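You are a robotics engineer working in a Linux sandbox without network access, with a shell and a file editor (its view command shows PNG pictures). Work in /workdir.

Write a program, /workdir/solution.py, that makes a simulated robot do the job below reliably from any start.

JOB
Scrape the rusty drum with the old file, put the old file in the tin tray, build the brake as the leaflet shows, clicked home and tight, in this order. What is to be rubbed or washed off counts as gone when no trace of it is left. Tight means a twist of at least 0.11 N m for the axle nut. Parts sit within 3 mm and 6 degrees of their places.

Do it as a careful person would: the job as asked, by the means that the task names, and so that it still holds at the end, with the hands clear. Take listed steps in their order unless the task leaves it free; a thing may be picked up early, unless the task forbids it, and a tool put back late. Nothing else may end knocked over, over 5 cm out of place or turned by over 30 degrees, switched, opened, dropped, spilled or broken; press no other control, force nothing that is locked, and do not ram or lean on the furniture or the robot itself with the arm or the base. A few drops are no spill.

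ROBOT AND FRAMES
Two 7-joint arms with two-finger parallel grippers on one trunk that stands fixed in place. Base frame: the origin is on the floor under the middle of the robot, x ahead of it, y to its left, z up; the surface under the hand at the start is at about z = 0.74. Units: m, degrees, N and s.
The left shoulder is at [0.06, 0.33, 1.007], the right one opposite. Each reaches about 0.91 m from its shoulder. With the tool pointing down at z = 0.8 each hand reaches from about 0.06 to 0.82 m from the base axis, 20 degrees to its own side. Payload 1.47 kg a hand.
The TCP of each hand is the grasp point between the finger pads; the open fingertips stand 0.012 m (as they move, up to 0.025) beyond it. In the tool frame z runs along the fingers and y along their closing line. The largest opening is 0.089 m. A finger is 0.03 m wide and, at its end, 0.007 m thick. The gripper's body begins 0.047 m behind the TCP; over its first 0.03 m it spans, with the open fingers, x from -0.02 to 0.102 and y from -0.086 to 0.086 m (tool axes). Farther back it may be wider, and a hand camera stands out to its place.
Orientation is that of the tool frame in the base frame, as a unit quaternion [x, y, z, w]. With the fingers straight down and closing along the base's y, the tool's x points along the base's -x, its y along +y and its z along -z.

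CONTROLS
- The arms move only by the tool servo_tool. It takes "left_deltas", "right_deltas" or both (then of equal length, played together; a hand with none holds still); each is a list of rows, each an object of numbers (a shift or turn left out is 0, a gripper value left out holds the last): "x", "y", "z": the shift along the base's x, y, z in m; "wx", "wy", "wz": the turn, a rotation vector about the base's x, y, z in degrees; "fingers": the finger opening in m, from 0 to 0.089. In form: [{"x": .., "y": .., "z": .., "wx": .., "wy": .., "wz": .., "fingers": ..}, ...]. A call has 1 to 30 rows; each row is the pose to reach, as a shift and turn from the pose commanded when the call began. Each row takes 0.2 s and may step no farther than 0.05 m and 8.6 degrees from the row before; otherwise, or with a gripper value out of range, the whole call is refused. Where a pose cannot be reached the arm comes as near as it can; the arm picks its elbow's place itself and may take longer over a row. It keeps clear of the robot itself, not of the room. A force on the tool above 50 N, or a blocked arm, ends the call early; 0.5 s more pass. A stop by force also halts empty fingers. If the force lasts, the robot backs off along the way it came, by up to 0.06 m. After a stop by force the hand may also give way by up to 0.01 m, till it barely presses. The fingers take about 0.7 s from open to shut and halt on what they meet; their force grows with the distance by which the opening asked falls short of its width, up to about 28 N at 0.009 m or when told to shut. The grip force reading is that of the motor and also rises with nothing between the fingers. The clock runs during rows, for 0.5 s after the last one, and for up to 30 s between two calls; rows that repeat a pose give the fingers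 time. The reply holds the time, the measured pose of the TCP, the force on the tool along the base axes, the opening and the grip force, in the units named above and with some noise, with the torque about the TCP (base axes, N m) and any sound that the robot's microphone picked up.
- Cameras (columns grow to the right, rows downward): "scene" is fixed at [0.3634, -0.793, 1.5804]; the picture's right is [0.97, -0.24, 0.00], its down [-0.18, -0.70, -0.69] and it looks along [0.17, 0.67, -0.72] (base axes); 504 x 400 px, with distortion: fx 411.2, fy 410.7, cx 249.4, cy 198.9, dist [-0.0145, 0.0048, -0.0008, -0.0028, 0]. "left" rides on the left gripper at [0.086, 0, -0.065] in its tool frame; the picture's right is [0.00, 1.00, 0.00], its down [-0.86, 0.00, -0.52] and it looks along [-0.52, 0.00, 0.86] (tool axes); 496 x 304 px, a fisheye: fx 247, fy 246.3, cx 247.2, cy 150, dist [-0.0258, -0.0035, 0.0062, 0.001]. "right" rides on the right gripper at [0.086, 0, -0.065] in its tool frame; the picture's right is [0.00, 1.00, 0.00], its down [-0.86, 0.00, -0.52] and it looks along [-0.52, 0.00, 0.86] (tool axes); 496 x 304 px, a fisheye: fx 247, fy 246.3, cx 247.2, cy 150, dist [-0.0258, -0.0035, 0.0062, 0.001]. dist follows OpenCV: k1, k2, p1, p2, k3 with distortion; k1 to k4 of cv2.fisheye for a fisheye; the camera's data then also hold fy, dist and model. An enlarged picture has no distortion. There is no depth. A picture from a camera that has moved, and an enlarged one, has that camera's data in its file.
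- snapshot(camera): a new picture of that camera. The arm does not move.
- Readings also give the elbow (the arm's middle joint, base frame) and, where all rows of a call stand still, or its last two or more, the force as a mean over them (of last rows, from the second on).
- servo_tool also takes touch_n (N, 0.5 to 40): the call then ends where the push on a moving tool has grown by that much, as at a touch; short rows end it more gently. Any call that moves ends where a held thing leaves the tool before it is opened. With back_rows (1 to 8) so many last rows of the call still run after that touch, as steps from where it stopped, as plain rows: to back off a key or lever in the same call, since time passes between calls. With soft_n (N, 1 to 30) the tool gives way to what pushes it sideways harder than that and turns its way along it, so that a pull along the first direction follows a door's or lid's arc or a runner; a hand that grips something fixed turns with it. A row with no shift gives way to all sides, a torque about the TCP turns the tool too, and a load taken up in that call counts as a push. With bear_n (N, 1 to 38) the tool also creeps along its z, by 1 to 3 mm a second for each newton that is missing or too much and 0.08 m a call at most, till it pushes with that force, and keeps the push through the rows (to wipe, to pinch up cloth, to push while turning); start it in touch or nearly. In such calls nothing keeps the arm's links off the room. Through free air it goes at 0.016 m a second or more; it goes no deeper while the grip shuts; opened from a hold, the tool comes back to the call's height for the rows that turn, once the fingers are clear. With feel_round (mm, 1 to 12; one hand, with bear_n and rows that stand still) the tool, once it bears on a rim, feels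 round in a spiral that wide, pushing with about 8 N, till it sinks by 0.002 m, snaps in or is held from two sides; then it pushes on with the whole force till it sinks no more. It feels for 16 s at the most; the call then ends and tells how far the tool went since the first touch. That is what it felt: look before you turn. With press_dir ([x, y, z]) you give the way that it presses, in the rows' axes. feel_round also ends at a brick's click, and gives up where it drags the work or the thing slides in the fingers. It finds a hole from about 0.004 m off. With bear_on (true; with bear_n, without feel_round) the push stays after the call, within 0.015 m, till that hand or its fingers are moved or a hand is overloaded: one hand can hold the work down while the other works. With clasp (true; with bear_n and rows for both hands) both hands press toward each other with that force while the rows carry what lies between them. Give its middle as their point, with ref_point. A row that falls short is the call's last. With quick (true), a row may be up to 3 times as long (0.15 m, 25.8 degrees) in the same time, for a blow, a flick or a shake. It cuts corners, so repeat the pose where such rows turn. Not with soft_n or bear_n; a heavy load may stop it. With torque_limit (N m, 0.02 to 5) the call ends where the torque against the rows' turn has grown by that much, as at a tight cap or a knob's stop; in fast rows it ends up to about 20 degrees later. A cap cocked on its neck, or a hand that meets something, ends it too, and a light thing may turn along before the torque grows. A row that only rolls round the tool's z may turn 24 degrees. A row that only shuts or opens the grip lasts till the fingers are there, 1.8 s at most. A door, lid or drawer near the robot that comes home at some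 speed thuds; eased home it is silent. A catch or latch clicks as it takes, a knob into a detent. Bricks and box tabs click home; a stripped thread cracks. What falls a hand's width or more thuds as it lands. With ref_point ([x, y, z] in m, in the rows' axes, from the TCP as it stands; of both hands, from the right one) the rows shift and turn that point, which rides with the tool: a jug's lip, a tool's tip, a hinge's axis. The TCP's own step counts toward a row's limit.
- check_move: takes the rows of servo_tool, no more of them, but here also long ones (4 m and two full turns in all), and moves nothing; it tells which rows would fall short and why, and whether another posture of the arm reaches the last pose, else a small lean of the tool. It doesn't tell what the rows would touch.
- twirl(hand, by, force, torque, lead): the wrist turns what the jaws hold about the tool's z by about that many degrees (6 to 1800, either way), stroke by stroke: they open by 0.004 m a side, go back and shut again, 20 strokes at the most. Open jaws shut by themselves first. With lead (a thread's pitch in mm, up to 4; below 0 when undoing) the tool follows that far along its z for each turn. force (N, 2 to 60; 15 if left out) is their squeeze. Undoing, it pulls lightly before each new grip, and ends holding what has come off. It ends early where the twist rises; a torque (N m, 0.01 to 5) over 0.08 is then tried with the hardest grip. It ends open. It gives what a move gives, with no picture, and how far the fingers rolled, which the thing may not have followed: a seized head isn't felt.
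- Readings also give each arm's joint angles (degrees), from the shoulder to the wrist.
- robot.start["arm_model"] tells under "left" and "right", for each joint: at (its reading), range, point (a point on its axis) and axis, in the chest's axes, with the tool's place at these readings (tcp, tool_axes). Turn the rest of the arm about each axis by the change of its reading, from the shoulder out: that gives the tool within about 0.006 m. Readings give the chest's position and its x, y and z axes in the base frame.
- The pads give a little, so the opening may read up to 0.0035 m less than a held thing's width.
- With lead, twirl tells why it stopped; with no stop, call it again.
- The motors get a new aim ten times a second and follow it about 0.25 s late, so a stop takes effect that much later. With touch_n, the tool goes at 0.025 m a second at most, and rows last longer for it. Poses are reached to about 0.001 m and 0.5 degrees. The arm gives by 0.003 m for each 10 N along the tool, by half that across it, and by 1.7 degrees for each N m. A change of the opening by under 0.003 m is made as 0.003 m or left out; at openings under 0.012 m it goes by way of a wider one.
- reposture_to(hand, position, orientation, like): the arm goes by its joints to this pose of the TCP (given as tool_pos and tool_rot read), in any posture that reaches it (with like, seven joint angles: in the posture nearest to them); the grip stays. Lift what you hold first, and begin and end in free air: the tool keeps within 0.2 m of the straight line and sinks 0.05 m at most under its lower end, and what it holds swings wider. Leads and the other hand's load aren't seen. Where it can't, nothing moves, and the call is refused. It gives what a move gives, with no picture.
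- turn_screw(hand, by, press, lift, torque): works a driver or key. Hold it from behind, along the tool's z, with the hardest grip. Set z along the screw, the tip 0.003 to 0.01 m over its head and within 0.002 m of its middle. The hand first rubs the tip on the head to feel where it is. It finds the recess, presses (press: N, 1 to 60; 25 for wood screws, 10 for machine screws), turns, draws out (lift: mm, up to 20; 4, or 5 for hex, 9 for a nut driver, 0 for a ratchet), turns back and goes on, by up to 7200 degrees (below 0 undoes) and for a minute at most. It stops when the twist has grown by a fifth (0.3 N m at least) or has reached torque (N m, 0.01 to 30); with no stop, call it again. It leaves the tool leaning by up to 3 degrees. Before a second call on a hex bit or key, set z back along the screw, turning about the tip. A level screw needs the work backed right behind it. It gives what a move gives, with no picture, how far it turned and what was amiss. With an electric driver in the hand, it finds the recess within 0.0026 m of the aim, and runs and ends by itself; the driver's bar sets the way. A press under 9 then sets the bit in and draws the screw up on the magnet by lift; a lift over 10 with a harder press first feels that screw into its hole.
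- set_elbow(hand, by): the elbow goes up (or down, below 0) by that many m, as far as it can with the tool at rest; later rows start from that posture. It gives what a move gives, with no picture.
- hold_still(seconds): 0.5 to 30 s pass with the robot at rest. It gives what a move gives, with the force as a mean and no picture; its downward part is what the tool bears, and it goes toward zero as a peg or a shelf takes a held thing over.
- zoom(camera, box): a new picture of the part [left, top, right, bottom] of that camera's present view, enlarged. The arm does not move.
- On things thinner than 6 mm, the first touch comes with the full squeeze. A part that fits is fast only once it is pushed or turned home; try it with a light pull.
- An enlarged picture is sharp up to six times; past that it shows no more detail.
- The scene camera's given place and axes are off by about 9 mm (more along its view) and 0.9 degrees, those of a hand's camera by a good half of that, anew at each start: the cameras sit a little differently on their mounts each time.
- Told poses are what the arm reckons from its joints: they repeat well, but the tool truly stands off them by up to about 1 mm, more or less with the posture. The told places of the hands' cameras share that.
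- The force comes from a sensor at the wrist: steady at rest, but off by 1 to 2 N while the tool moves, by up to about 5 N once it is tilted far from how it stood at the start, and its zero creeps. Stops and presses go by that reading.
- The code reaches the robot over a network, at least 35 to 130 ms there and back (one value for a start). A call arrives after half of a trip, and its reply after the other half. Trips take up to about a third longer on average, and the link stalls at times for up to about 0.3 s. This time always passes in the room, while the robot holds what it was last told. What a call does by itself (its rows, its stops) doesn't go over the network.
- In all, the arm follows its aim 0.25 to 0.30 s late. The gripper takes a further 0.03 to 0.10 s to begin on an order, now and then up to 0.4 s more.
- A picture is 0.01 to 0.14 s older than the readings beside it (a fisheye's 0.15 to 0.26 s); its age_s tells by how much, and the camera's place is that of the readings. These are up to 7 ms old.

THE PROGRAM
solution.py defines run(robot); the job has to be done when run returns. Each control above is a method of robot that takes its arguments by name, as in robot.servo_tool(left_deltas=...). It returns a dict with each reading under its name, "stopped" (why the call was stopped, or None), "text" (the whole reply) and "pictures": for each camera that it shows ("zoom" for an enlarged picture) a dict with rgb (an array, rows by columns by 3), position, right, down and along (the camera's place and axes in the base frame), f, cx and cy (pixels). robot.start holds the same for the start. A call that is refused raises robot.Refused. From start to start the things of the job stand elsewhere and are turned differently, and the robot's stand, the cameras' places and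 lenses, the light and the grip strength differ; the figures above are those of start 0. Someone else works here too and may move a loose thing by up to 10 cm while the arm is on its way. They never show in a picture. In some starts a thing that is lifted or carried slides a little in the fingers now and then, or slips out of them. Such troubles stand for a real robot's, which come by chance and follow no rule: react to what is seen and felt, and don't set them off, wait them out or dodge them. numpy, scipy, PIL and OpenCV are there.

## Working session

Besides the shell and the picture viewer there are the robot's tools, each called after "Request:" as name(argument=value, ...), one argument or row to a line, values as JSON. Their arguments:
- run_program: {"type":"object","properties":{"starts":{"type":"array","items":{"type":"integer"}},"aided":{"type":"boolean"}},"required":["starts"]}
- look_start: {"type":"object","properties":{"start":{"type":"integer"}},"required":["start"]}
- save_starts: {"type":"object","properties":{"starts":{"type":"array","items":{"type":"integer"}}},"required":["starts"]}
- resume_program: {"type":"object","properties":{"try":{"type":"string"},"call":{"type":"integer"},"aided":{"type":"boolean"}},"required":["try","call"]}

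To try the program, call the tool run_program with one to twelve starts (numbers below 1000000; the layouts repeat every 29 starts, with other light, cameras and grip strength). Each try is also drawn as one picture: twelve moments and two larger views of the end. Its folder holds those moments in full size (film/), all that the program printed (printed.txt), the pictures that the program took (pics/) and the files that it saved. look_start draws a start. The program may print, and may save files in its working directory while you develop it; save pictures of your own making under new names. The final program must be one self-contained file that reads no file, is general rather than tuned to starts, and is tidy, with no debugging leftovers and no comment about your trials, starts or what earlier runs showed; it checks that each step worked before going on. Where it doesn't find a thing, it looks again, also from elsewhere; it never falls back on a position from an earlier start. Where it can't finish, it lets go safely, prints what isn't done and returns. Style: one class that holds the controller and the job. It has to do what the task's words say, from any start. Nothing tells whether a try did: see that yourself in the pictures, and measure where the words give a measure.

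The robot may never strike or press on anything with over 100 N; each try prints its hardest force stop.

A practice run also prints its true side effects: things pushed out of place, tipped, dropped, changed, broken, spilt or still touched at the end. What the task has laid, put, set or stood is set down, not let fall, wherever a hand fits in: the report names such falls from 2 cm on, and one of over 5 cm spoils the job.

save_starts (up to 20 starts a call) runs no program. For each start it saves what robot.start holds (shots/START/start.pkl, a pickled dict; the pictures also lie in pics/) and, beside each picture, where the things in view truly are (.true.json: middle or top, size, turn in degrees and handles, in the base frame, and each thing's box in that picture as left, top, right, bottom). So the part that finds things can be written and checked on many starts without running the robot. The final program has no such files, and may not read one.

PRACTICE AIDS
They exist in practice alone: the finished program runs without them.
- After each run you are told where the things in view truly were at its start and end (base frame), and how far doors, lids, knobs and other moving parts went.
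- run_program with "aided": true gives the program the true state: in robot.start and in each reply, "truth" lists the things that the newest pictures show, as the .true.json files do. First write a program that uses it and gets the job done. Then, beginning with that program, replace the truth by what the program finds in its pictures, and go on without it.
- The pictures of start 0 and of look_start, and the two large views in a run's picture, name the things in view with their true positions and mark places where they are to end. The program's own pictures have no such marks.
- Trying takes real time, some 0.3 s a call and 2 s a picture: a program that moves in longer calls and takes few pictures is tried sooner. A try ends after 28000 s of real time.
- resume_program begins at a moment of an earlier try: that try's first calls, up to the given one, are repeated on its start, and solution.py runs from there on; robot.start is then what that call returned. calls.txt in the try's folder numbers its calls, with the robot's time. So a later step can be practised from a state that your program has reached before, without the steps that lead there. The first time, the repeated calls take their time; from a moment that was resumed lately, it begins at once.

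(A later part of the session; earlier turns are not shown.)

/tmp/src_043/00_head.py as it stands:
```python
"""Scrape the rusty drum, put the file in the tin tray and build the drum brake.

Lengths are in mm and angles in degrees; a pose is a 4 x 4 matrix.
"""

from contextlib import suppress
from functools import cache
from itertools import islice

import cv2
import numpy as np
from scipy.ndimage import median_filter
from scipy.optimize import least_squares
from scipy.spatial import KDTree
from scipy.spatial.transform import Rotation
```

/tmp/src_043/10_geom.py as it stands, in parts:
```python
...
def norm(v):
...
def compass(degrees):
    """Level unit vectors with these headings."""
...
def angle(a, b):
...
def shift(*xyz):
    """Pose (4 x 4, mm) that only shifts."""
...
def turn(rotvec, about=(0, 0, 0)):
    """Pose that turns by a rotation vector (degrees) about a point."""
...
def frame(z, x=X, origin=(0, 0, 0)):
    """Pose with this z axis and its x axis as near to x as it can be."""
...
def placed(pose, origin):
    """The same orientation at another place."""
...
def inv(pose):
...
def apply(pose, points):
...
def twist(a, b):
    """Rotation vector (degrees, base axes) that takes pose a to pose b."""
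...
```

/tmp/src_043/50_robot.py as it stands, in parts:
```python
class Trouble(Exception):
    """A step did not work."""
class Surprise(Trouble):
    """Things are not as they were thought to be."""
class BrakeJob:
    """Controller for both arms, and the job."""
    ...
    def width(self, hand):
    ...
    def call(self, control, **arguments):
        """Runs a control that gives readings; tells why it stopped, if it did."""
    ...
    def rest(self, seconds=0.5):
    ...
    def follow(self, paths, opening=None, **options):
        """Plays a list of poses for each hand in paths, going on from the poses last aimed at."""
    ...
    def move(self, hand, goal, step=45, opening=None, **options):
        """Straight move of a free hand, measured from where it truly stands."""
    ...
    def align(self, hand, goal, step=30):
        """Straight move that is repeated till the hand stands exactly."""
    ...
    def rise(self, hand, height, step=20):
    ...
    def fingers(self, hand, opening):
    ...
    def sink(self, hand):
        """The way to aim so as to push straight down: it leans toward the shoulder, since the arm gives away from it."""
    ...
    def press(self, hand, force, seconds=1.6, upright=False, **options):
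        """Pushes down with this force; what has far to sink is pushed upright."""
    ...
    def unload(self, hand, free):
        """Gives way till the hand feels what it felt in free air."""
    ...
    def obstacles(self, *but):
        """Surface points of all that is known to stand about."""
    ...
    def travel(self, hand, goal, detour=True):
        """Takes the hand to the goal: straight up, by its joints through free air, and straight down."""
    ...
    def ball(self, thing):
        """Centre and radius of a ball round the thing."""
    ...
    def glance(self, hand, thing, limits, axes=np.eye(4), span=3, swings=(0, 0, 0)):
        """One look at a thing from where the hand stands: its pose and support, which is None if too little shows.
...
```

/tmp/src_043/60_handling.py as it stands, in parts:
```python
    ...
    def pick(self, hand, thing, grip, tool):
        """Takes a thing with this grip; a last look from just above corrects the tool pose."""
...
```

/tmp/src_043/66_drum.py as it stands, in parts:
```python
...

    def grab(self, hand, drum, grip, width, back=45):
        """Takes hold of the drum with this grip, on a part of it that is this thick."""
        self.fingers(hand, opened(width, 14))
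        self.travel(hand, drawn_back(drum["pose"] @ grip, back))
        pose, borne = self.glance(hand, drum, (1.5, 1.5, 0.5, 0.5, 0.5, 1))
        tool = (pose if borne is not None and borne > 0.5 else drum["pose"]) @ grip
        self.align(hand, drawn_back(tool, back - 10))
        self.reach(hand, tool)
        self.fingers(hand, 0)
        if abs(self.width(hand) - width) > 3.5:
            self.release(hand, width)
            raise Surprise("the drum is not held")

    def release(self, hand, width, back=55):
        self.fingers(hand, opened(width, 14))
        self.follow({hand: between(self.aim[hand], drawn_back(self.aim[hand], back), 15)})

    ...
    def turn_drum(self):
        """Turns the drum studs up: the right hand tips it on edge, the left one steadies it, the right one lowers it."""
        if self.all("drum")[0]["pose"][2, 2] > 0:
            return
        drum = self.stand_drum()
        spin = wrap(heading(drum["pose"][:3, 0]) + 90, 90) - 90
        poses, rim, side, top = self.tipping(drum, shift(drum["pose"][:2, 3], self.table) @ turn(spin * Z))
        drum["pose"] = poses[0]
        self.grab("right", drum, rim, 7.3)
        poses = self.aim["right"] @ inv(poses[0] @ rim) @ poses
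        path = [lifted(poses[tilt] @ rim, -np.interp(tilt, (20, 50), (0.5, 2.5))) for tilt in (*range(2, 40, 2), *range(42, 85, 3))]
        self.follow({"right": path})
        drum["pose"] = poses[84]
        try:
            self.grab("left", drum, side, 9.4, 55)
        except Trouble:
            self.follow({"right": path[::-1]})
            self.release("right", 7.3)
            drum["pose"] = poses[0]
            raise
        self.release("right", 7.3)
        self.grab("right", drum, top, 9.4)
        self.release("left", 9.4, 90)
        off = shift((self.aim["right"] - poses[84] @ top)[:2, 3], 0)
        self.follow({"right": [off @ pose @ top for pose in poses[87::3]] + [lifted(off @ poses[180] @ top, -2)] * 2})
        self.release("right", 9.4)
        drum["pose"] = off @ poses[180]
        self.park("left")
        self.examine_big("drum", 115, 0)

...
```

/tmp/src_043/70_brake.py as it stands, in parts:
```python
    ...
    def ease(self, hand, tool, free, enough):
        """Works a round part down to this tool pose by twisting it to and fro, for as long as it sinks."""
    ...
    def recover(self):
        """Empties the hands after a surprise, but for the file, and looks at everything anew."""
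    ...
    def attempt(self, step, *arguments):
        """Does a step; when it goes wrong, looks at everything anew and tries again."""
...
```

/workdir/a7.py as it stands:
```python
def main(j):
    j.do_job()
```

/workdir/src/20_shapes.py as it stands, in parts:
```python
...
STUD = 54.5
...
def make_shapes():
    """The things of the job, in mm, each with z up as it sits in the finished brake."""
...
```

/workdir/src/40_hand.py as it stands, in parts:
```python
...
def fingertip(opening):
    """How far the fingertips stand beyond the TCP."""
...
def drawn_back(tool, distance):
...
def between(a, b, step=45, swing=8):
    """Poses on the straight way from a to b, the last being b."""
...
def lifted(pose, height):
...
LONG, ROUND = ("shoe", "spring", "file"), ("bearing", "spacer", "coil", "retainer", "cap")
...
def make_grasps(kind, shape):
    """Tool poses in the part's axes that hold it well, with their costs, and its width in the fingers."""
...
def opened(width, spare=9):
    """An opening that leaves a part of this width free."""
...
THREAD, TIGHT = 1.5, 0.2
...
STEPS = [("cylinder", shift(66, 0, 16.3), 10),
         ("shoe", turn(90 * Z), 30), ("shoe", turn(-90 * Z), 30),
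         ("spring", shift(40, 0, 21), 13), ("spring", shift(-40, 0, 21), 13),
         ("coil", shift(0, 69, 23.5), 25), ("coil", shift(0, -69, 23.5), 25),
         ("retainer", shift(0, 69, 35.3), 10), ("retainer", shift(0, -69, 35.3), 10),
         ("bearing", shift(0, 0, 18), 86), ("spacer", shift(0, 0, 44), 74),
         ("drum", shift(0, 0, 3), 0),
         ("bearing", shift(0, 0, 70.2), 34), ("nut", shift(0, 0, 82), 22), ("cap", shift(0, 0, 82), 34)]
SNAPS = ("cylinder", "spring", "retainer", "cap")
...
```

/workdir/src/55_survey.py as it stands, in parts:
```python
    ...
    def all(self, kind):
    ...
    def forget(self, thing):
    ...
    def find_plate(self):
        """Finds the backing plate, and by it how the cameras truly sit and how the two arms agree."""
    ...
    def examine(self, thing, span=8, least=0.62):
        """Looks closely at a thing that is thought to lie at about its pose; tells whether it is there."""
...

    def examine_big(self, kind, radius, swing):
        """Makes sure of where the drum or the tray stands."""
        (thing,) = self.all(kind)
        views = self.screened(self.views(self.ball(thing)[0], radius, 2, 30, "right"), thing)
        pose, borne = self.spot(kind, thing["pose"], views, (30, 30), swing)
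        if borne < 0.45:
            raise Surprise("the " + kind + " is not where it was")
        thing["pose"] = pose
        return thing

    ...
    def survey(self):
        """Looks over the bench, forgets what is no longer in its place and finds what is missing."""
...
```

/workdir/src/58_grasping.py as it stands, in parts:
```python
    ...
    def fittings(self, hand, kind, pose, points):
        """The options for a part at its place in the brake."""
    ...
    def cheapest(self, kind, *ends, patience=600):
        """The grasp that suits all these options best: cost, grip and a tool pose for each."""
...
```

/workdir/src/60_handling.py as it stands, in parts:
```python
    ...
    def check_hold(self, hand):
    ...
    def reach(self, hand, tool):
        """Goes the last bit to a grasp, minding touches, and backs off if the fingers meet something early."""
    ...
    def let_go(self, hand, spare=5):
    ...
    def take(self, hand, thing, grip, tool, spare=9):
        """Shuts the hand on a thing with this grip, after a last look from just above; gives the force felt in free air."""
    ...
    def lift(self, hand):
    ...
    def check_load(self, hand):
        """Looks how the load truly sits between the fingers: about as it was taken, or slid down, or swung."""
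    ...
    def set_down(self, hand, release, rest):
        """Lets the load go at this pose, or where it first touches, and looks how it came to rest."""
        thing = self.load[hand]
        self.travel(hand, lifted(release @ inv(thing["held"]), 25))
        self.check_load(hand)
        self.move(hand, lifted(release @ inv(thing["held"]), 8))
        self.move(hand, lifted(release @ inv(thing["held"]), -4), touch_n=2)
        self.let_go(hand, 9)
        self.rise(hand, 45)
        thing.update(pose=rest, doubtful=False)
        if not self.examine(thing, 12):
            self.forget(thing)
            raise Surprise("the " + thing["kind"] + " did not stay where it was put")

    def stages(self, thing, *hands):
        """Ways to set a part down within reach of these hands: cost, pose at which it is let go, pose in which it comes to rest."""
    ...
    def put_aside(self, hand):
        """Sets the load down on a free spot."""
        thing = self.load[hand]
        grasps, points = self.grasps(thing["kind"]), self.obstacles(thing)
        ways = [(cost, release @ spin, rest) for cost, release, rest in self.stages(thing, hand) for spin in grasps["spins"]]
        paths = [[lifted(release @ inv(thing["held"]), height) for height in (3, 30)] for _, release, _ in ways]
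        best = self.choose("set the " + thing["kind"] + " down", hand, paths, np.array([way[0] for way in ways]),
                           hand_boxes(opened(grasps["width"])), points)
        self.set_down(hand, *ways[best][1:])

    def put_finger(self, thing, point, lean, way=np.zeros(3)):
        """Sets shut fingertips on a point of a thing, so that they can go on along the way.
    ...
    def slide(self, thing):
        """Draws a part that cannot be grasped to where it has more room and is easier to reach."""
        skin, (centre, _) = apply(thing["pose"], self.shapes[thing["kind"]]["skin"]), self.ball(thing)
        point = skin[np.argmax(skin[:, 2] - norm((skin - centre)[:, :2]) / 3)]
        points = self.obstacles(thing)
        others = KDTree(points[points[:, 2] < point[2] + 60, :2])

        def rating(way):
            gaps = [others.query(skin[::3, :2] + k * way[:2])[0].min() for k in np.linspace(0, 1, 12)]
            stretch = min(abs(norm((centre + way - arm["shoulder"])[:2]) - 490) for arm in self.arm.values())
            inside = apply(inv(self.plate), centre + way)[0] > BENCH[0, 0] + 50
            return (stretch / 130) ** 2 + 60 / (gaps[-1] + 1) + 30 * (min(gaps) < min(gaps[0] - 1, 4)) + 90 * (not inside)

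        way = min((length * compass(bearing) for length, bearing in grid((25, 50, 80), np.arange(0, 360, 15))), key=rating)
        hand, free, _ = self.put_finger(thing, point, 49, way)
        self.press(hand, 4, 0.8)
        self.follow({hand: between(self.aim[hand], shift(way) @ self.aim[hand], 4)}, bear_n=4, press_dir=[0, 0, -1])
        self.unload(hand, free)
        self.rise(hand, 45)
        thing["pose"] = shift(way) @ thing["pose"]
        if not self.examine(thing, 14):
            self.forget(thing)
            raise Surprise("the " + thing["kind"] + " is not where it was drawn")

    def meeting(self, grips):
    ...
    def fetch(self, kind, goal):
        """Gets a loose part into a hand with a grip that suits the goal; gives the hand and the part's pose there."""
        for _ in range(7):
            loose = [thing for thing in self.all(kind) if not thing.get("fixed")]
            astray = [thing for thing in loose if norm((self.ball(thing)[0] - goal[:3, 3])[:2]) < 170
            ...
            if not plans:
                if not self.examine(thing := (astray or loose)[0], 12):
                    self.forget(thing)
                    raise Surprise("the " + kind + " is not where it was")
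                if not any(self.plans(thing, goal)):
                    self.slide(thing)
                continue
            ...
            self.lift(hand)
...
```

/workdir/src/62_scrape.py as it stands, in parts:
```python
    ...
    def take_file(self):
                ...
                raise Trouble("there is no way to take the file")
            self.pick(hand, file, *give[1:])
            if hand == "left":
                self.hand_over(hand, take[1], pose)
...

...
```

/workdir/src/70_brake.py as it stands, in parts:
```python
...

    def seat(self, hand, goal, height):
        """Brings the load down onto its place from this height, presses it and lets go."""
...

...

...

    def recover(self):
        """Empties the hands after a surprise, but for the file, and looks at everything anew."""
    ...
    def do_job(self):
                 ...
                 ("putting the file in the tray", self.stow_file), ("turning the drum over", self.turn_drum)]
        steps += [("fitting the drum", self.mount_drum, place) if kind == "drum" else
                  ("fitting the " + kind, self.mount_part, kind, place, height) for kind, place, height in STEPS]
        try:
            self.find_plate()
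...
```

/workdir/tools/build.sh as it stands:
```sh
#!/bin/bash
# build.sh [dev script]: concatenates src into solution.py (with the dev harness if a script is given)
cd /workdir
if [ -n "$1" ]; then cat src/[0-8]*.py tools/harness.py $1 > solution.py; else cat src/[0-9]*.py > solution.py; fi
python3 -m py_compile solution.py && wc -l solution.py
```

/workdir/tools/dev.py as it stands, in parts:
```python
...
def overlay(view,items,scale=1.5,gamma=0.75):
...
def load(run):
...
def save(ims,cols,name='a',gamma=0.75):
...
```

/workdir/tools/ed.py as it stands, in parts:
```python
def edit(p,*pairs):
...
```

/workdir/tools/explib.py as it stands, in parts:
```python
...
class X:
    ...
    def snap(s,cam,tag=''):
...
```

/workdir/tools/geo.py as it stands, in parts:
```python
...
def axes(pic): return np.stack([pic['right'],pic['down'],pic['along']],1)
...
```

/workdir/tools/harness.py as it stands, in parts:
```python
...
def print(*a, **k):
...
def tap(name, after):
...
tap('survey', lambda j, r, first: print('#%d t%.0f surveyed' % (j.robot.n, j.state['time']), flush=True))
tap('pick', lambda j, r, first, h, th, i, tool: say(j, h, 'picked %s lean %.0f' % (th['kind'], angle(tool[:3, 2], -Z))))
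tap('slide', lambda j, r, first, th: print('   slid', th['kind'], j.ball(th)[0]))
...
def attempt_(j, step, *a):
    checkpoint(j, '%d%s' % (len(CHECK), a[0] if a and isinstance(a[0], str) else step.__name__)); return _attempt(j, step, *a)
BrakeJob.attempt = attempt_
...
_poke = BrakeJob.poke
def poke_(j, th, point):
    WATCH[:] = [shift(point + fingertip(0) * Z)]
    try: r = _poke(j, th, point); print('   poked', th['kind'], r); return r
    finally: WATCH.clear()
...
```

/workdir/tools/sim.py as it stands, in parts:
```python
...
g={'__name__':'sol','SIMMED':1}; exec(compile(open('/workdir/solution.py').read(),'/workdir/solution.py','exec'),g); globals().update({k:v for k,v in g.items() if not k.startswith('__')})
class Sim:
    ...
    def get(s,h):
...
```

View /workdir/view/a.png

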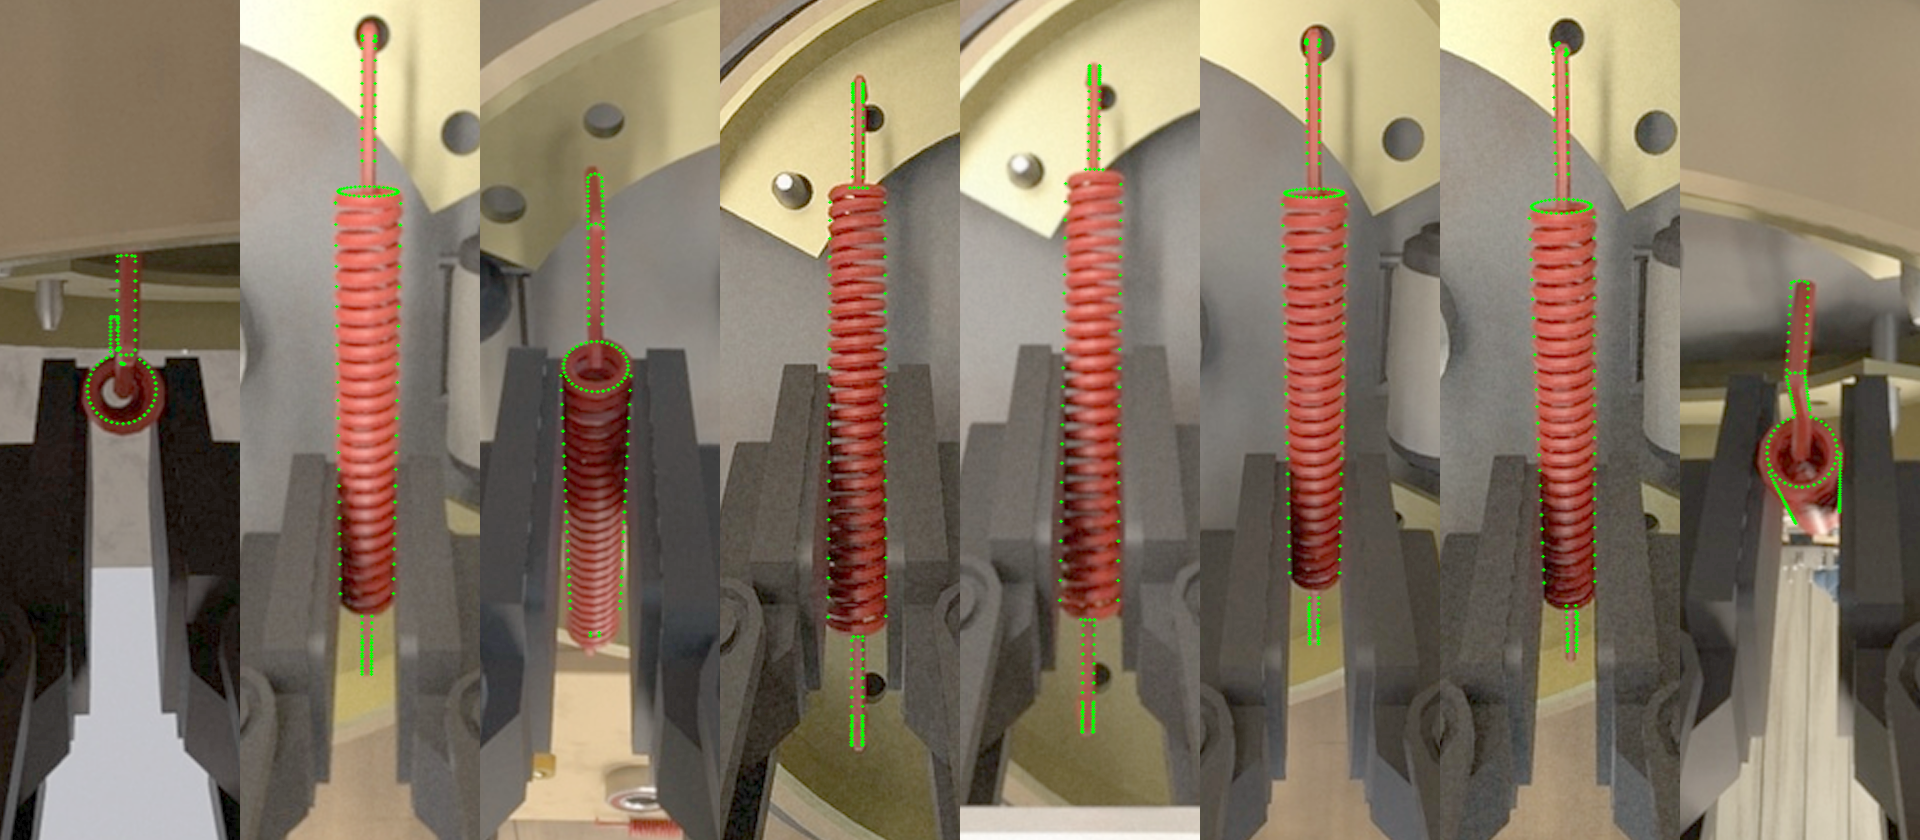

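```bash
cd /workdir && cp /tmp/src_043/20_shapes.py src/
python3 - <<'E'
exec(open('/workdir/tools/ed.py').read())
edit('src/62_scrape.py',('''            self.pick(hand, file, *give[1:])
''','''            self.take(hand, file, *give[1:])
            self.lift(hand)
'''))
edit('src/70_brake.py',
 (('    def seat(self','    def recover('),'''    def approach(self, hand, goal, height):
        """Lowers the load toward its place till it touches; gives the tool's pose at the place and the force in free air."""
        thing = self.load[hand]
        off = (self.tool(hand) @ thing["held"] - goal)[:3, 3]
        if norm(off[:2]) > 3 or off[2] > height - 5:
            self.travel(hand, lifted(goal @ inv(thing["held"]), height + 8))
            self.check_load(hand)
            self.align(hand, lifted(goal @ inv(thing["held"]), height))
        self.rest()
        tool, free = goal @ inv(thing["held"]), self.force(hand)
        self.move(hand, lifted(tool, -3), touch_n=3)
        return tool, free

    def seat(self, hand, goal, height):
        """Brings the load down onto its place from this height, presses it and lets go; tells whether it went in."""
        thing, clicks = self.load[hand], self.clicks
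        (tool, free), enough = self.approach(hand, goal, height), 3 if thing["kind"] in SNAPS else 1.8

        def short():
            return (self.tool(hand) - tool)[2, 3]

        for radius in (0, 2, 3.5):
            if radius and short() > enough:
                self.press(hand, 10, 0.4, short() > 8, feel_round=radius)
            if thing["kind"] in ROUND:
                self.ease(hand, tool, free, enough)
            if not radius:
                self.press(hand, 6, upright=short() > 8)
        seated = short() < enough
        if seated and thing["kind"] in SNAPS:
            self.press(hand, 14)
        pressed = self.clicks
        self.unload(hand, free)
        if not seated and not self.move(hand, lifted(self.tool(hand), height + 10 - short()), 15, touch_n=10):
            return False
        self.let_go(hand)
        self.rise(hand, max(height, 30) + 10)
        if not seated:
            raise Surprise("the " + thing["kind"] + " is stuck on its way")
        thing.update(pose=goal, doubtful=False, snapped=thing["kind"] in SNAPS and clicks + 1 == pressed == self.clicks)
        return True

    def poke(self, thing, goal):
        """Pushes on a part with the fingertips, harder and harder; tells whether that made it snap."""
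        top = apply(goal, self.shapes[thing["kind"]]["skin"])[:, 2].max()
        hand, free, height = self.put_finger(thing, np.r_[goal[:2, 3], top + 1.4], 21)
        clicks = self.clicks
        for force in (8, 20, 30):
            if self.clicks == clicks:
                self.press(hand, force)
        if self.clicks == clicks:
            self.follow({hand: [shift(depth * self.sink(hand)) @ self.aim[hand] for depth in range(1, 7)]}, touch_n=10)
            self.rest()
        pressed = self.clicks
        self.unload(hand, free)
        self.rise(hand, height + 10)
        return clicks + 1 == pressed == self.clicks

    def retake(self, thing):
        """Shuts a hand on a part where it sits in the brake, without pushing it; gives the hand and the force in free air."""
        kind, points = thing["kind"], self.obstacles(thing)
        hand, _, grip, tools = min(((hand, *self.cheapest(kind, self.fittings(hand, kind, thing["pose"], points)))
                                    for hand in self.arm), key=lambda option: option[1])
        if grip is None:
            raise Trouble("the " + kind + " cannot be taken where it sits")
        free = self.take(hand, thing, grip, tools[0], 5)
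        self.check_hold(hand)
        self.unload(hand, free)
        return hand, free

    def tug(self, thing):
        """Pulls lightly at a part; gives the hand that it came away with, or None if it is fast."""
        hand, free = self.retake(thing)
        clicks = self.clicks
        for _ in range(10):
            self.follow({hand: [shift(-0.5 * self.sink(hand)) @ self.aim[hand]] * 3})
            if (free - self.force(hand))[2] > 3.5 and self.clicks == clicks:
                self.unload(hand, free)
                self.let_go(hand)
                self.rise(hand, 40)
                return None
        self.lift(hand)
        return hand

    def sits(self, thing, goal):
        """Whether a part, as last seen, lies at this goal."""
        middle, spins = self.shapes[thing["kind"]]["middle"], self.grasps(thing["kind"])["spins"]
        return norm(self.ball(thing)[0] - apply(goal, middle)) < 3.5 \\
            and min(norm(twist(goal @ spin, thing["pose"])) for spin in spins) < 13

    def inspect(self, hand, thing):
        """Looks how a part lies that this hand has just let go."""
        pose, borne = self.glance(hand, thing, (1, 1, 1, 1, 1, 1))
        if borne is None or borne > 0.45:
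            thing["pose"] = pose
        else:
            self.find_again(thing, 15, 0.55)

    def put_in(self, hand, goal, height):
        """Seats the hand's load and looks how it lies there, unless it was heard to snap."""
        thing = self.load[hand]
        if not any(self.seat(hand, goal, height) for _ in range(2)):
            raise Surprise("the " + thing["kind"] + " does not go in")
        if not thing["snapped"]:
            self.inspect(hand, thing)
        return thing

    def mount_part(self, kind, place, height):
        """Brings a part to its place, unless one has dropped into it, and makes sure that it is home."""
        goal = self.plate @ place
        self.perches = [(kind, lifted(goal, above)) for above in range(0, height + 1, 22)]
        ready = [thing for thing in self.all(kind) if not thing.get("fixed") and not thing.get("doubtful") and self.sits(thing, goal)]
        thing = ready[0] if ready else self.put_in(*self.fetch(kind, goal), height)
        for _ in range(4):
            if not self.sits(thing, goal):
                break
            if kind not in SNAPS or thing.get("snapped") or self.poke(thing, goal) or not (hand := self.tug(thing)):
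                return thing.update(pose=goal, fixed=True)
            if kind == "retainer":
                thing["held"] = thing["held"] @ turn(180 * X)
                self.put_aside(hand)
                thing = self.put_in(*self.fetch(kind, goal), height)
            else:
                self.put_in(hand, min(goal @ self.grasps(kind)["spins"], key=lambda pose: norm(twist(pose, thing["pose"]))), height)
        thing["doubtful"] = True
        self.find_again(thing, 15, 0.55)
        raise Surprise("the " + kind + " is not home")

    def mount_nut(self, place, height):
        """Sets the nut on the thread, unless it is on it already, and turns it till it is tight."""
        (nut,), goal = self.all("nut"), self.plate @ place
        self.perches = [("nut", lifted(goal, above)) for above in (0, 14)]
        off = (nut["pose"] - goal)[:3, 3]
        if norm(off[:2]) < 2.5 and -4 < off[2] < 20 and angle(nut["pose"][:3, 2], Z) < 12 and not nut.get("doubtful"):
            nut["pose"] = frame(Z, nut["pose"][:3, 0], nut["pose"][:3, 3])
            hand, _ = self.retake(nut)
        else:
            hand, spun = self.fetch("nut", goal)
            self.approach(hand, spun, height)
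        self.press(hand, 5)
        self.load[hand], nut["pose"] = None, goal
        level, lowest, tight = self.tool(hand)[2, 3] - 2, goal[2, 3] - 3 + fingertip(19), False
        for _ in range(10):
            stopped = self.call("twirl", hand=hand, by=600, force=15, torque=TIGHT, lead=THREAD) or ""
            self.aim[hand], level = self.tool(hand), min(level, self.tool(hand)[2, 3]) - 4 * (self.width(hand) < 25)
            tight = "torque" in stopped and self.width(hand) > 25
            self.fingers(hand, 31)
            if tight or self.tool(hand)[2, 3] < lowest - 2:
                break
            self.align(hand, frame(-Z, self.aim[hand][:3, 0], np.r_[goal[:2, 3], max(level, lowest)]))
        self.rise(hand, 40)
        self.inspect(hand, nut)
        if not tight or norm((nut["pose"] - goal)[:3, 3]) > 3.5:
            raise Surprise("the nut is not tight in its place")
        nut.update(pose=goal, fixed=True)

'''),
 ('''        steps += [("fitting the drum", self.mount_drum, place) if kind == "drum" else
                  ("fitting the " + kind, self.mount_part, kind, place, height) for kind, place, height in STEPS]
''','''        special = dict(drum=self.mount_drum, nut=self.mount_nut)
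        steps += [("fitting the " + kind, special.get(kind, partial(self.mount_part, kind)), *more) for kind, *more in STEPS]
'''))
edit('src/00_head.py',('import cache','import cache, partial'))
edit('src/40_hand.py',('("drum", shift(0, 0, 3), 0),','("drum", shift(0, 0, 3)),'))
edit('src/55_survey.py',('''    def examine_big(''','''    def find_again(self, thing, *limits):
        """Makes sure of where a thing lies, and forgets it if it is not about there."""
        if not self.examine(thing, *limits):
            self.forget(thing)
            raise Surprise("the " + thing["kind"] + " is not where it was")

    def examine_big('''))
edit('src/60_handling.py',
 ('''        if not self.examine(thing, 12):
            self.forget(thing)
            raise Surprise("the " + thing["kind"] + " did not stay where it was put")
''','''        self.find_again(thing, 12)
'''),
 ('''        if not self.examine(thing, 14):
            self.forget(thing)
            raise Surprise("the " + thing["kind"] + " is not where it was drawn")
''','''        self.find_again(thing, 14)
'''),
 ('''                if not self.examine(thing := (astray or loose)[0], 12):
                    self.forget(thing)
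                    raise Surprise("the " + kind + " is not where it was")
''','''                self.find_again(thing := (astray or loose)[0], 12)
'''))
E
grep -n 'twirl' runs/043_start12/detail.txt | cut -c1-330 | grep -v '^[0-9]*: \.' | head -4; grep 'twirl' runs/043_start4/detail.txt | cut -c1-330;  grep ' \.#.*twirl' runs/043_start12/detail.txt | cut -c1-130 | head -4
```

```text
1210:   #1411 twirl: fingers rolled: 467.0 | strokes: 4 | stopped: the grip shut on nothing
1216:   #1416 twirl: fingers rolled: 1.0 | strokes: 1 | stopped: the grip shut on nothing
1222:   #1421 twirl: fingers rolled: 1.0 | strokes: 1 | stopped: the grip shut on nothing
1228:   #1426 twirl: fingers rolled: 1.0 | strokes: 1 | stopped: the grip shut on nothing
   #1186 twirl: fingers rolled: 600.0 | strokes: 5
 .#1186 t2180 twirl r [512.8 -60.2 912.9] F [ 0.2 -1.  -0.3] M [14  5  1] w29.0 g0 n0 
   #1189 twirl: fingers rolled: 600.0 | strokes: 5
 .#1189 t2221 twirl r [512.9 -60.6 910.6] F [ 0.4 -1.   0. ] M [14  8  2] w29.0 g0 n0 
   #1194 twirl: fingers rolled: 600.0 | strokes: 4
 .#1194 t2264 twirl r [513.1 -59.5 907.7] F [ 0.  -0.8 -0.3] M [12  1  2] w29.0 g0 n0 
   #1199 twirl: fingers rolled: 318.0 | strokes: 4 | stopped: the twist at the wrist rose to the torque asked for
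 .#1199 t2302 twirl r [513.3 -61.3 906.5] F [-0.4 -1.   0.1] M [13 -4  2] w29.0 g0 n0 
 .#1411 t2409 twirl r [512.4  40.2 921.7] F [0.6 0.2 1. ] M [-6  3  0] w0.0 g22 n0 
 .#1416 t2429 twirl r [513.   40.  922.7] F [ 0.4 -0.1  0.8] M [-2  1 -1] w0.0 g22 n0 
 .#1421 t2449 twirl r [513.   40.  922.5] F [0.4 0.4 0.6] M [-10   1  -1] w0.0 g22 n0 
 .#1426 t2469 twirl r [512.4  41.3 922.5] F [0.4 0.3 0.6] M [-7  2 -2] w0.0 g23 n0 
```

```bash
cd /workdir && cat > /tmp/t1.py <<'E'
exec(open('/workdir/tools/dev.py').read())
import re
S=make_shapes(); j=BrakeJob.__new__(BrakeJob); j.shapes=S; j.screened=lambda v,t:v; ims=[]
for f in sorted(glob.glob('runs/04[03]_start*/detail.txt')):
    run=f.split('/')[1]; t=open(f).read()
    if 'CHECKPOINT 3turn' not in t: continue
    seg=t.split('CHECKPOINT 3turn')[1].split('CHECKPOINT')[0].split('Looking again')[0]; d=load(run)
    out=[run]
    for which,m in zip(('side','top'),re.findall(r'\[(\d+)\] glance drum \[([^\]]*)\] \[([^\]]*)\] q ([\d.]+)',seg)[-2:]):
        e=d['log'][int(m[0])]; v=e['view']; j.picture=lambda *a:v
        fitp=e['over'][0][1]; c=apply(fitp,S['drum']['middle']); dt,dr=(np.array(x.split(),float) for x in m[1:3])
        drum=dict(kind='drum',pose=shift(-dt)@turn(-dr,c)@fitp)
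        skin=apply(drum['pose'],S['drum']['skin']); foot=skin[skin[:,2].argmin()]; axes=frame(Z,drum['pose'][:3,2],foot)
        pose,q=j.glance('right',drum,(4,6,0.6,4,1,2),axes,3,(8,0,0))
        stud=min((np.r_[STUD*compass(a)[:2],68.] for a in (0,90,180,270)),key=lambda s:norm(apply(drum['pose'],s)-v['tool'][:3,3]))
        out+=[which,m[3],'%.2f'%q,((apply(pose,stud)-apply(drum['pose'],stud))@axes[:3,:3]).round(1),(twist(drum['pose'],pose)@axes[:3,:3]).round(1)]
        if run in('043_start11','043_start4'): ims.append(overlay(v,[(S['drum'],drum['pose']),(S['drum'],pose)],1.0))
    print(*out)
save(ims,4)
E
python3 /tmp/t1.py
```

```text
040_start10 side 0.42 0.53 [-0.3  0.7 -2. ] [-1.3  0.2  0.3] top 0.52 0.55 [ 1.1 -3.8 -0.5] [0.3 0.2 0.4]
040_start12 side 0.33 0.60 [-1.9 -2.7 -4.4] [-4.2  0.1 -0.6] top 0.47 0.52 [-1.4 -5.7  0. ] [ 1.2 -0.1 -0.5]
040_start14 side 0.35 0.51 [ 0.2 -0.7 -3.2] [-2.5  0.5  0. ] top 0.54 0.59 [-0.5 -2.4 -0.7] [-0.1  0.2 -0.3]
040_start15 side 0.35 0.39 [ 2.   4.8 -0.9] [-1.9 -0.   0.3]
040_start16 side 0.48 0.58 [-0.5 -1.1 -1.7] [-1.6 -0.1  0.1] top 0.54 0.53 [ 0.7 -2.3 -0.5] [0.2 0.2 0. ]
040_start18 side 0.44 0.50 [-1.   1.1 -1.7] [-1.5 -0.2  0.4] top 0.47 0.47 [-0.6 -2.1 -0.2] [ 0.   0.1 -0.1]
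040_start5 side 0.48 0.48 [-1.8  2.2 -0.3] [-0.   0.2  0.3] top 0.47 0.48 [-0.3 -2.3 -0.5] [ 1.   0.4 -0.5]
043_start11 side 0.38 0.44 [-0.5  3.  -1.7] [-0.9  0.6 -0.8] top 0.25 0.54 [  0.2 -14.4  -0.6] [ 5.3  0.3 -0.8]
043_start12 side 0.42 0.55 [-0.5 -1.1 -2.9] [-2.6  0.1  0.1] top 0.46 0.45 [ 0.  -1.6 -0.2] [-0.3 -0.1 -0.5]
043_start3 side 0.59 0.62 [-1.1 -1.5 -1.8] [-1.5  0.  -0.1] top 0.53 0.55 [-0.3 -1.4 -0.2] [ 0.4 -0.   0.2]
043_start4 side 0.41 0.48 [-0.9 -1.1 -1. ] [-1.1 -0.2 -0.1] top 0.49 0.49 [ 0.4 -4.2 -0.6] [ 0.8  0.3 -0.1]
043_start5 side 0.48 0.48 [-0.5  1.7 -0.9] [-0.3  0.7  0. ] top 0.5 0.51 [ 0.1 -2.  -0.8] [ 0.9  0.8 -0.3]
043_start6 side 0.44 0.46 [-0.3  1.  -1.3] [-0.7  0.9  0.1] top 0.57 0.58 [-0.5 -2.8 -0.3] [ 0.6 -0.1 -0.1]
043_start8 side 0.44 0.50 [-0.1  0.5 -2. ] [-1.4  0.1  0.2] top 0.47 0.51 [ 0.5 -3.6 -0.4] [ 0.9  0.1 -0.1]
043_start9 side 0.42 0.54 [-0.8 -1.5 -2.2] [-1.9 -0.   0. ] top 0.5 0.57 [-1.3 -6.  -0.2] [ 1.8 -0.2 -0.9]
(496, 1984, 3)
```

View /workdir/view/a.png

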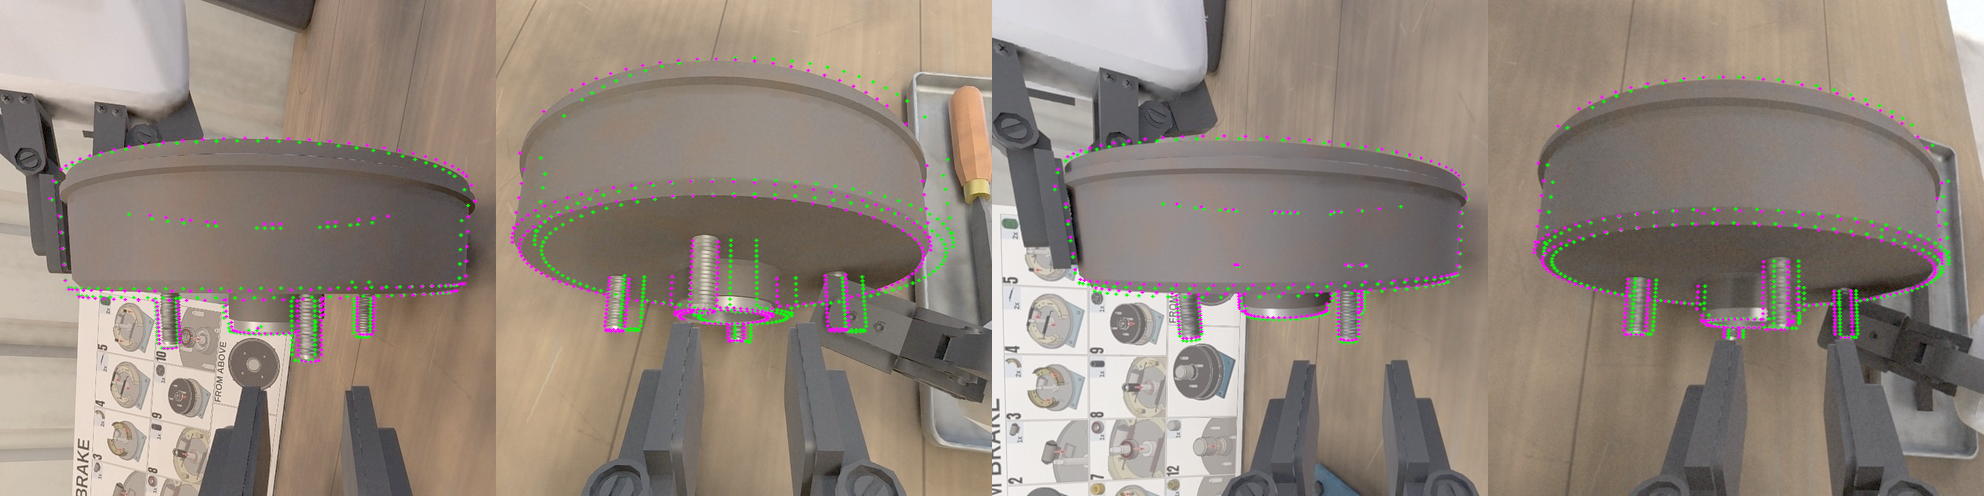

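```bash
cd /workdir && python3 - <<'E'
exec(open('/workdir/tools/ed.py').read())
edit('src/66_drum.py',
 (('    def grab(self','    def release('),'''    def hold_on(self, hand, drum, grip):
        """The tool's pose for this grip, after a look at the drum; standing on edge, it may have rolled."""
        if abs(drum["pose"][2, 2]) > 0.5:
            pose, borne = self.glance(hand, drum, (1.5, 1.5, 0.5, 0.5, 0.5, 1))
        else:
            skin = apply(drum["pose"], self.shapes["drum"]["skin"])
            axes = frame(Z, drum["pose"][:3, 2], skin[skin[:, 2].argmin()])
            pose, borne = self.glance(hand, drum, (4, 6, 0.6, 4, 1, 2), axes, 3, (8, 0, 0))
        return placed(drum["pose"] @ grip, apply(pose if (borne or 0) > 0.42 else drum["pose"], grip[:3, 3]))

    def grab(self, hand, drum, grip, width, back=45):
        """Takes hold of the drum with this grip, on a part of it that is this thick, without pushing it."""
        self.fingers(hand, opened(width, 14))
        for farther in (0, 8, -8):
            self.travel(hand, drawn_back(drum["pose"] @ grip, back + farther))
            tool = self.hold_on(hand, drum, grip)
            self.align(hand, drawn_back(tool, back - 10))
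            free = self.force(hand)
            with suppress(Surprise):
                self.reach(hand, tool)
                self.fingers(hand, 0)
                if abs(self.width(hand) - width) < 3.5:
                    return self.unload(hand, free)
                self.release(hand, width)
        raise Surprise("the drum is not held")

'''),
 (('''        try:
            self.grab("left", drum, side''','''        off = shift((self.aim["right"]'''),'''        try:
            self.grab("left", drum, side, 9.4, 55)
            self.release("right", 7.3)
            self.grab("right", drum, top, 9.4)
        except Trouble:
            if self.width("right") > 12:
                self.grab("right", drum, rim, 7.3)
                self.release("left", 9.4, 90)
            self.follow({"right": between(self.aim["right"], path[-1], 5) + path[::-1]})
            self.release("right", 7.3)
            drum["pose"] = poses[0]
            raise
        self.release("left", 9.4, 90)
'''))
edit('src/70_brake.py',(''' < 12 and not nut.get("doubtful"):''',''' < 12:'''))
edit('tools/harness.py',
 ("tap('pick', lambda j, r, first, h, th, i, tool:","tap('tug', lambda j, r, first, th: print('   tugged', th['kind'], r))\ntap('take', lambda j, r, first, h, th, i, tool, *a:"),
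 ("def poke_(j, th, point):\n    WATCH[:] = [shift(point + fingertip(0) * Z)]\n    try: r = _poke(j, th, point)","def poke_(j, th, goal):\n    WATCH[:] = [shift(np.r_[goal[:2, 3], apply(goal, j.shapes[th['kind']]['skin'])[:, 2].max() + 1.4] + fingertip(0) * Z)]\n    try: r = _poke(j, th, goal)"),
 ("a[0] if a and isinstance(a[0], str) else step.__name__","step.args[0] if isinstance(step, partial) else step.__name__"))
E
cat > e16.py <<'E'
def zone(j, hand, goal, offs):
    thing = j.load[hand]; j.travel(hand, lifted(goal @ inv(thing['held']), 21)); j.check_load(hand); tool = goal @ inv(thing['held']); res = []
    j.align(hand, lifted(tool, 13)); j.rest(); free = j.force(hand)
    for off in offs:
        t = shift(*off, 0) @ tool; c = j.clicks
        j.align(hand, lifted(t, 13)); j.move(hand, lifted(t, -3), touch_n=3); a = (j.tool(hand) - tool)[:3, 3].copy()
        j.press(hand, 5, 1.0); b = (j.tool(hand) - tool)[:3, 3]; print('RES zone', off, a, b, 'snap' * (j.clicks > c)); j.unload(hand, free)
        if j.clicks > c: return tool, free, True
        j.move(hand, lifted(j.tool(hand), 13), 5, touch_n=10)
    return tool, free, False


def main(j):
    n = which(j); j.find_plate(); j.survey(); S = [s for s in STEPS if s[0] in ('cylinder', 'shoe', 'spring', 'coil', 'retainer')]
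    if n in (6, 9, 1, 2):
        if n in (1, 2):
            r = j.all('retainer')[0]; r['pose'] = r['pose'] @ turn(180 * X)
        for kind, *more in S:
            if kind != 'spring': j.attempt(partial(j.mount_part, kind), *more)
            if kind == 'cylinder': print('RES tug', kind, j.tug(j.all(kind)[0]))
        for r in j.all('retainer'): print('RES tug retainer', j.tug(r))
        return
    for kind, *more in S[:3]: j.attempt(partial(j.mount_part, kind), *more)
    for k, (kind, place, height) in enumerate(S[3:5]):
        hand, goal = j.fetch(kind, j.plate @ place); thing = j.load[hand]
        tool, free, snapped = zone(j, hand, goal, [(0, 0)] + [(s * r, 0) for r in (0.7, 1.4, 2.1) for s in (1, -1)] + [(0, s * r) for r in (0.7, 1.4, 2.1) for s in (1, -1)])
        if not snapped:
            thing['held'] = shift(j.tool(hand)[:3, :3].T @ (2.6 * compass(90 * k + 45 * n))) @ thing['held']; j.check_load = lambda h: None
            j.put_in(hand, goal, height); del j.check_load
        else:
            j.let_go(hand); j.rise(hand, 40); thing.update(pose=goal, snapped=True)
        j.attempt(partial(j.mount_part, kind), place, height); print('RES tug spring', hand := j.tug(thing))
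        if hand: j.put_in(hand, goal, height); j.poke(thing, goal)
E
cat tools/sims.sh; tools/build.sh a7.py && tools/sims.sh 6 9 2>&1 | tail -20
```

```text
#!/bin/bash
cd /workdir; printf '%s\n' "$@" | xargs -P2 -I{} sh -c 'timeout 280 python3 tools/sim.py {} > /tmp/sim{}.txt 2>&1'
for n in "$@"; do echo "--- $n: $(grep -c 'set down' /tmp/sim$n.txt) staged, $(grep -c 'taken over' /tmp/sim$n.txt) passed; $(grep CHECKP /tmp/sim$n.txt | tail -1) $(tail -1 /tmp/sim$n.txt)"; grep "SIM\|DEBUG\|Trouble:\|Error\|Looking\|rust views [012]" /tmp/sim$n.txt | uniq | cut -c1-170; done
2443 solution.py
--- 6: 1 staged, 3 passed; == CHECKPOINT 18cap call 541 t972 cpu 110
--- 9: 4 staged, 3 passed; == CHECKPOINT 18cap call 580 t1020 cpu 115
```

```bash
cd /workdir && cat > g2.py <<'E'
def main(j):
    j.find_plate(); j.survey(); S = [s for s in STEPS if s[0] in ('cylinder', 'shoe', 'spring', 'coil', 'retainer')]
    for kind, place, h in S[:7]:
        t = [t for t in j.all(kind) if not t.get('fixed')][0]; t.update(pose=j.plate @ place, fixed=True)
    r = j.all('retainer')[0]; r['pose'] = turn(180 * X, j.ball(r)[0]) @ r['pose']
    old = j.poke; calls = []
    j.poke = lambda *a: calls.append(1) or (len(calls) > 1 and old(*a))
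    for kind, *more in S[7:]: j.attempt(partial(j.mount_part, kind), *more)
    for k in ('cylinder', 'spring'):
        for t in j.all(k): h = j.tug(t); j.put_aside(h); print('ok', k, h)
E
tools/build.sh g2.py && tools/sims.sh 1 2 6 9 ; grep -v 'posture\|press\|touch\|unloaded' /tmp/sim9.txt | cut -c1-110
```

```text
2451 solution.py
--- 1: 0 staged, 0 passed; == CHECKPOINT 0retainer call 0 t0 cpu 12
Looking again: there is no way to set the retainer down
sol.Trouble: it went wrong too often
--- 2: 0 staged, 0 passed; == CHECKPOINT 0retainer call 0 t0 cpu 15
Looking again: there is no way to set the retainer down
sol.Trouble: it went wrong too often
--- 6: 0 staged, 0 passed; == CHECKPOINT 0retainer call 0 t0 cpu 19
Looking again: there is no way to set the retainer down
sol.Trouble: it went wrong too often
--- 9: 0 staged, 0 passed; == CHECKPOINT 0retainer call 0 t0 cpu 16
Looking again: there is no way to set the retainer down
sol.Trouble: it went wrong too often
== CHECKPOINT 0retainer call 0 t0
#7 t10 picked retainer lean 0 left [677.  501.  778.2] F [0. 0. 0.] w 16.0
#23 t29 picked retainer lean 10 left [664.2 156.3 855.8] F [0. 0. 0.] w 16.0
   tugged retainer left
Looking again: there is no way to set the retainer down
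Looking again: there is no way to set the retainer down
Looking again: there is no way to set the retainer down
Looking again: there is no way to set the retainer down
Looking again: there is no way to set the retainer down
Looking again: there is no way to set the retainer down
Traceback (most recent call last):
  File "/workdir/solution.py", line 2431, in run
    try: main(j)
  File "/workdir/solution.py", line 2449, in main
    for kind, *more in S[7:]: j.attempt(partial(j.mount_part, kind), *more)
  File "/workdir/solution.py", line 2406, in attempt_
    checkpoint(j, '%d%s' % (len(CHECK), step.args[0] if isinstance(step, partial) else step.__name__)); return
  File "/workdir/solution.py", line 2293, in attempt
    raise Trouble("it went wrong too often")
sol.Trouble: it went wrong too often

cpu 16
```

```bash
cd /workdir && python3 - <<'E'
exec(open('/workdir/tools/ed.py').read())
edit('src/40_hand.py',('if kind in ("cylinder", "nut", "cap") else \\','if kind in (*SNAPS, "nut") else \\'))
edit('src/60_handling.py',
 ('''        ways = [(cost, release @ spin, rest) for cost, release, rest in self.stages(thing, hand) for spin in grasps["spins"]]
''','''        ways = [(cost + 4 * drop, lifted(release @ spin, drop), rest) for cost, release, rest in self.stages(thing, hand)
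                for spin in grasps["spins"] for drop in (0, 4, 10)]
'''),
 ('''        self.move(hand, lifted(release @ inv(thing["held"]), -4), touch_n=2)''','''        self.move(hand, lifted(release @ inv(thing["held"]), -8), touch_n=2)'''))
E
tools/build.sh g2.py && tools/sims.sh 1 2 6 9 ; grep -v 'posture\|press\|touch\|unloaded' /tmp/sim9.txt | cut -c1-110
```

```text
2452 solution.py
--- 1: 0 staged, 0 passed;  
--- 2: 0 staged, 0 passed;  
--- 6: 0 staged, 0 passed;  
--- 9: 0 staged, 0 passed;  
```

```bash
cd /workdir && cat > /tmp/t6.py <<'E'
exec(open('/workdir/tools/dev.py').read())
S=make_shapes()
for k in ('retainer','nut','bearing','coil'):
    t=time.time(); g=make_grasps(k,S[k]); print(k,len(g['tool']),len(g['spins']),time.time()-t)
E
python3 /tmp/t6.py; timeout 100 python3 -u -X faulthandler -c "
import faulthandler,sys; faulthandler.dump_traceback_later(90,exit=True); sys.argv=['x','9']; exec(open('tools/sim.py').read())" 2>&1 | grep -v 'posture\|press\|touch\|unloaded' | cut -c1-120 | head -30
```

```text
retainer 1370 24 0.44272613525390625
nut 1370 6 1.5461151599884033
bearing 728 48 0.5909972190856934
coil 749 48 0.2360246181488037
== CHECKPOINT 0retainer call 0 t0
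#7 t10 picked retainer lean 0 left [677.  501.  778.2] F [0. 0. 0.] w 16.0
#23 t29 picked retainer lean 10 left [664.2 156.3 855.8] F [0. 0. 0.] w 16.0
   tugged retainer left
#49 t59 set down left [526.9 237.3 836. ] F [0. 0. 0.] w 25.0
#56 t67 picked retainer lean 0 left [564.2 250.9 766.2] F [0. 0. 0.] w 16.0
#70 t81 set down left [526.9 237.3 836. ] F [0. 0. 0.] w 25.0
Timeout (0:01:30)!
Thread 0x00007fc833b22780 (most recent call first):
  File "/workdir/solution.py", line 659 in box_distance
  File "/workdir/solution.py", line 1055 in room
  File "/workdir/solution.py", line 1436 in work_out
  File "/workdir/solution.py", line 1658 in ranked
  File "/workdir/solution.py", line 1718 in plans
  File "/workdir/solution.py", line 1728 in fetch
  File "/workdir/solution.py", line 2232 in mount_part
  File "/workdir/solution.py", line 2291 in attempt
  File "/workdir/solution.py", line 2407 in attempt_
  File "/workdir/solution.py", line 2450 in main
  File "/workdir/solution.py", line 2432 in run
  File "<string>", line 91 in <module>
  File "<string>", line 2 in <module>
```

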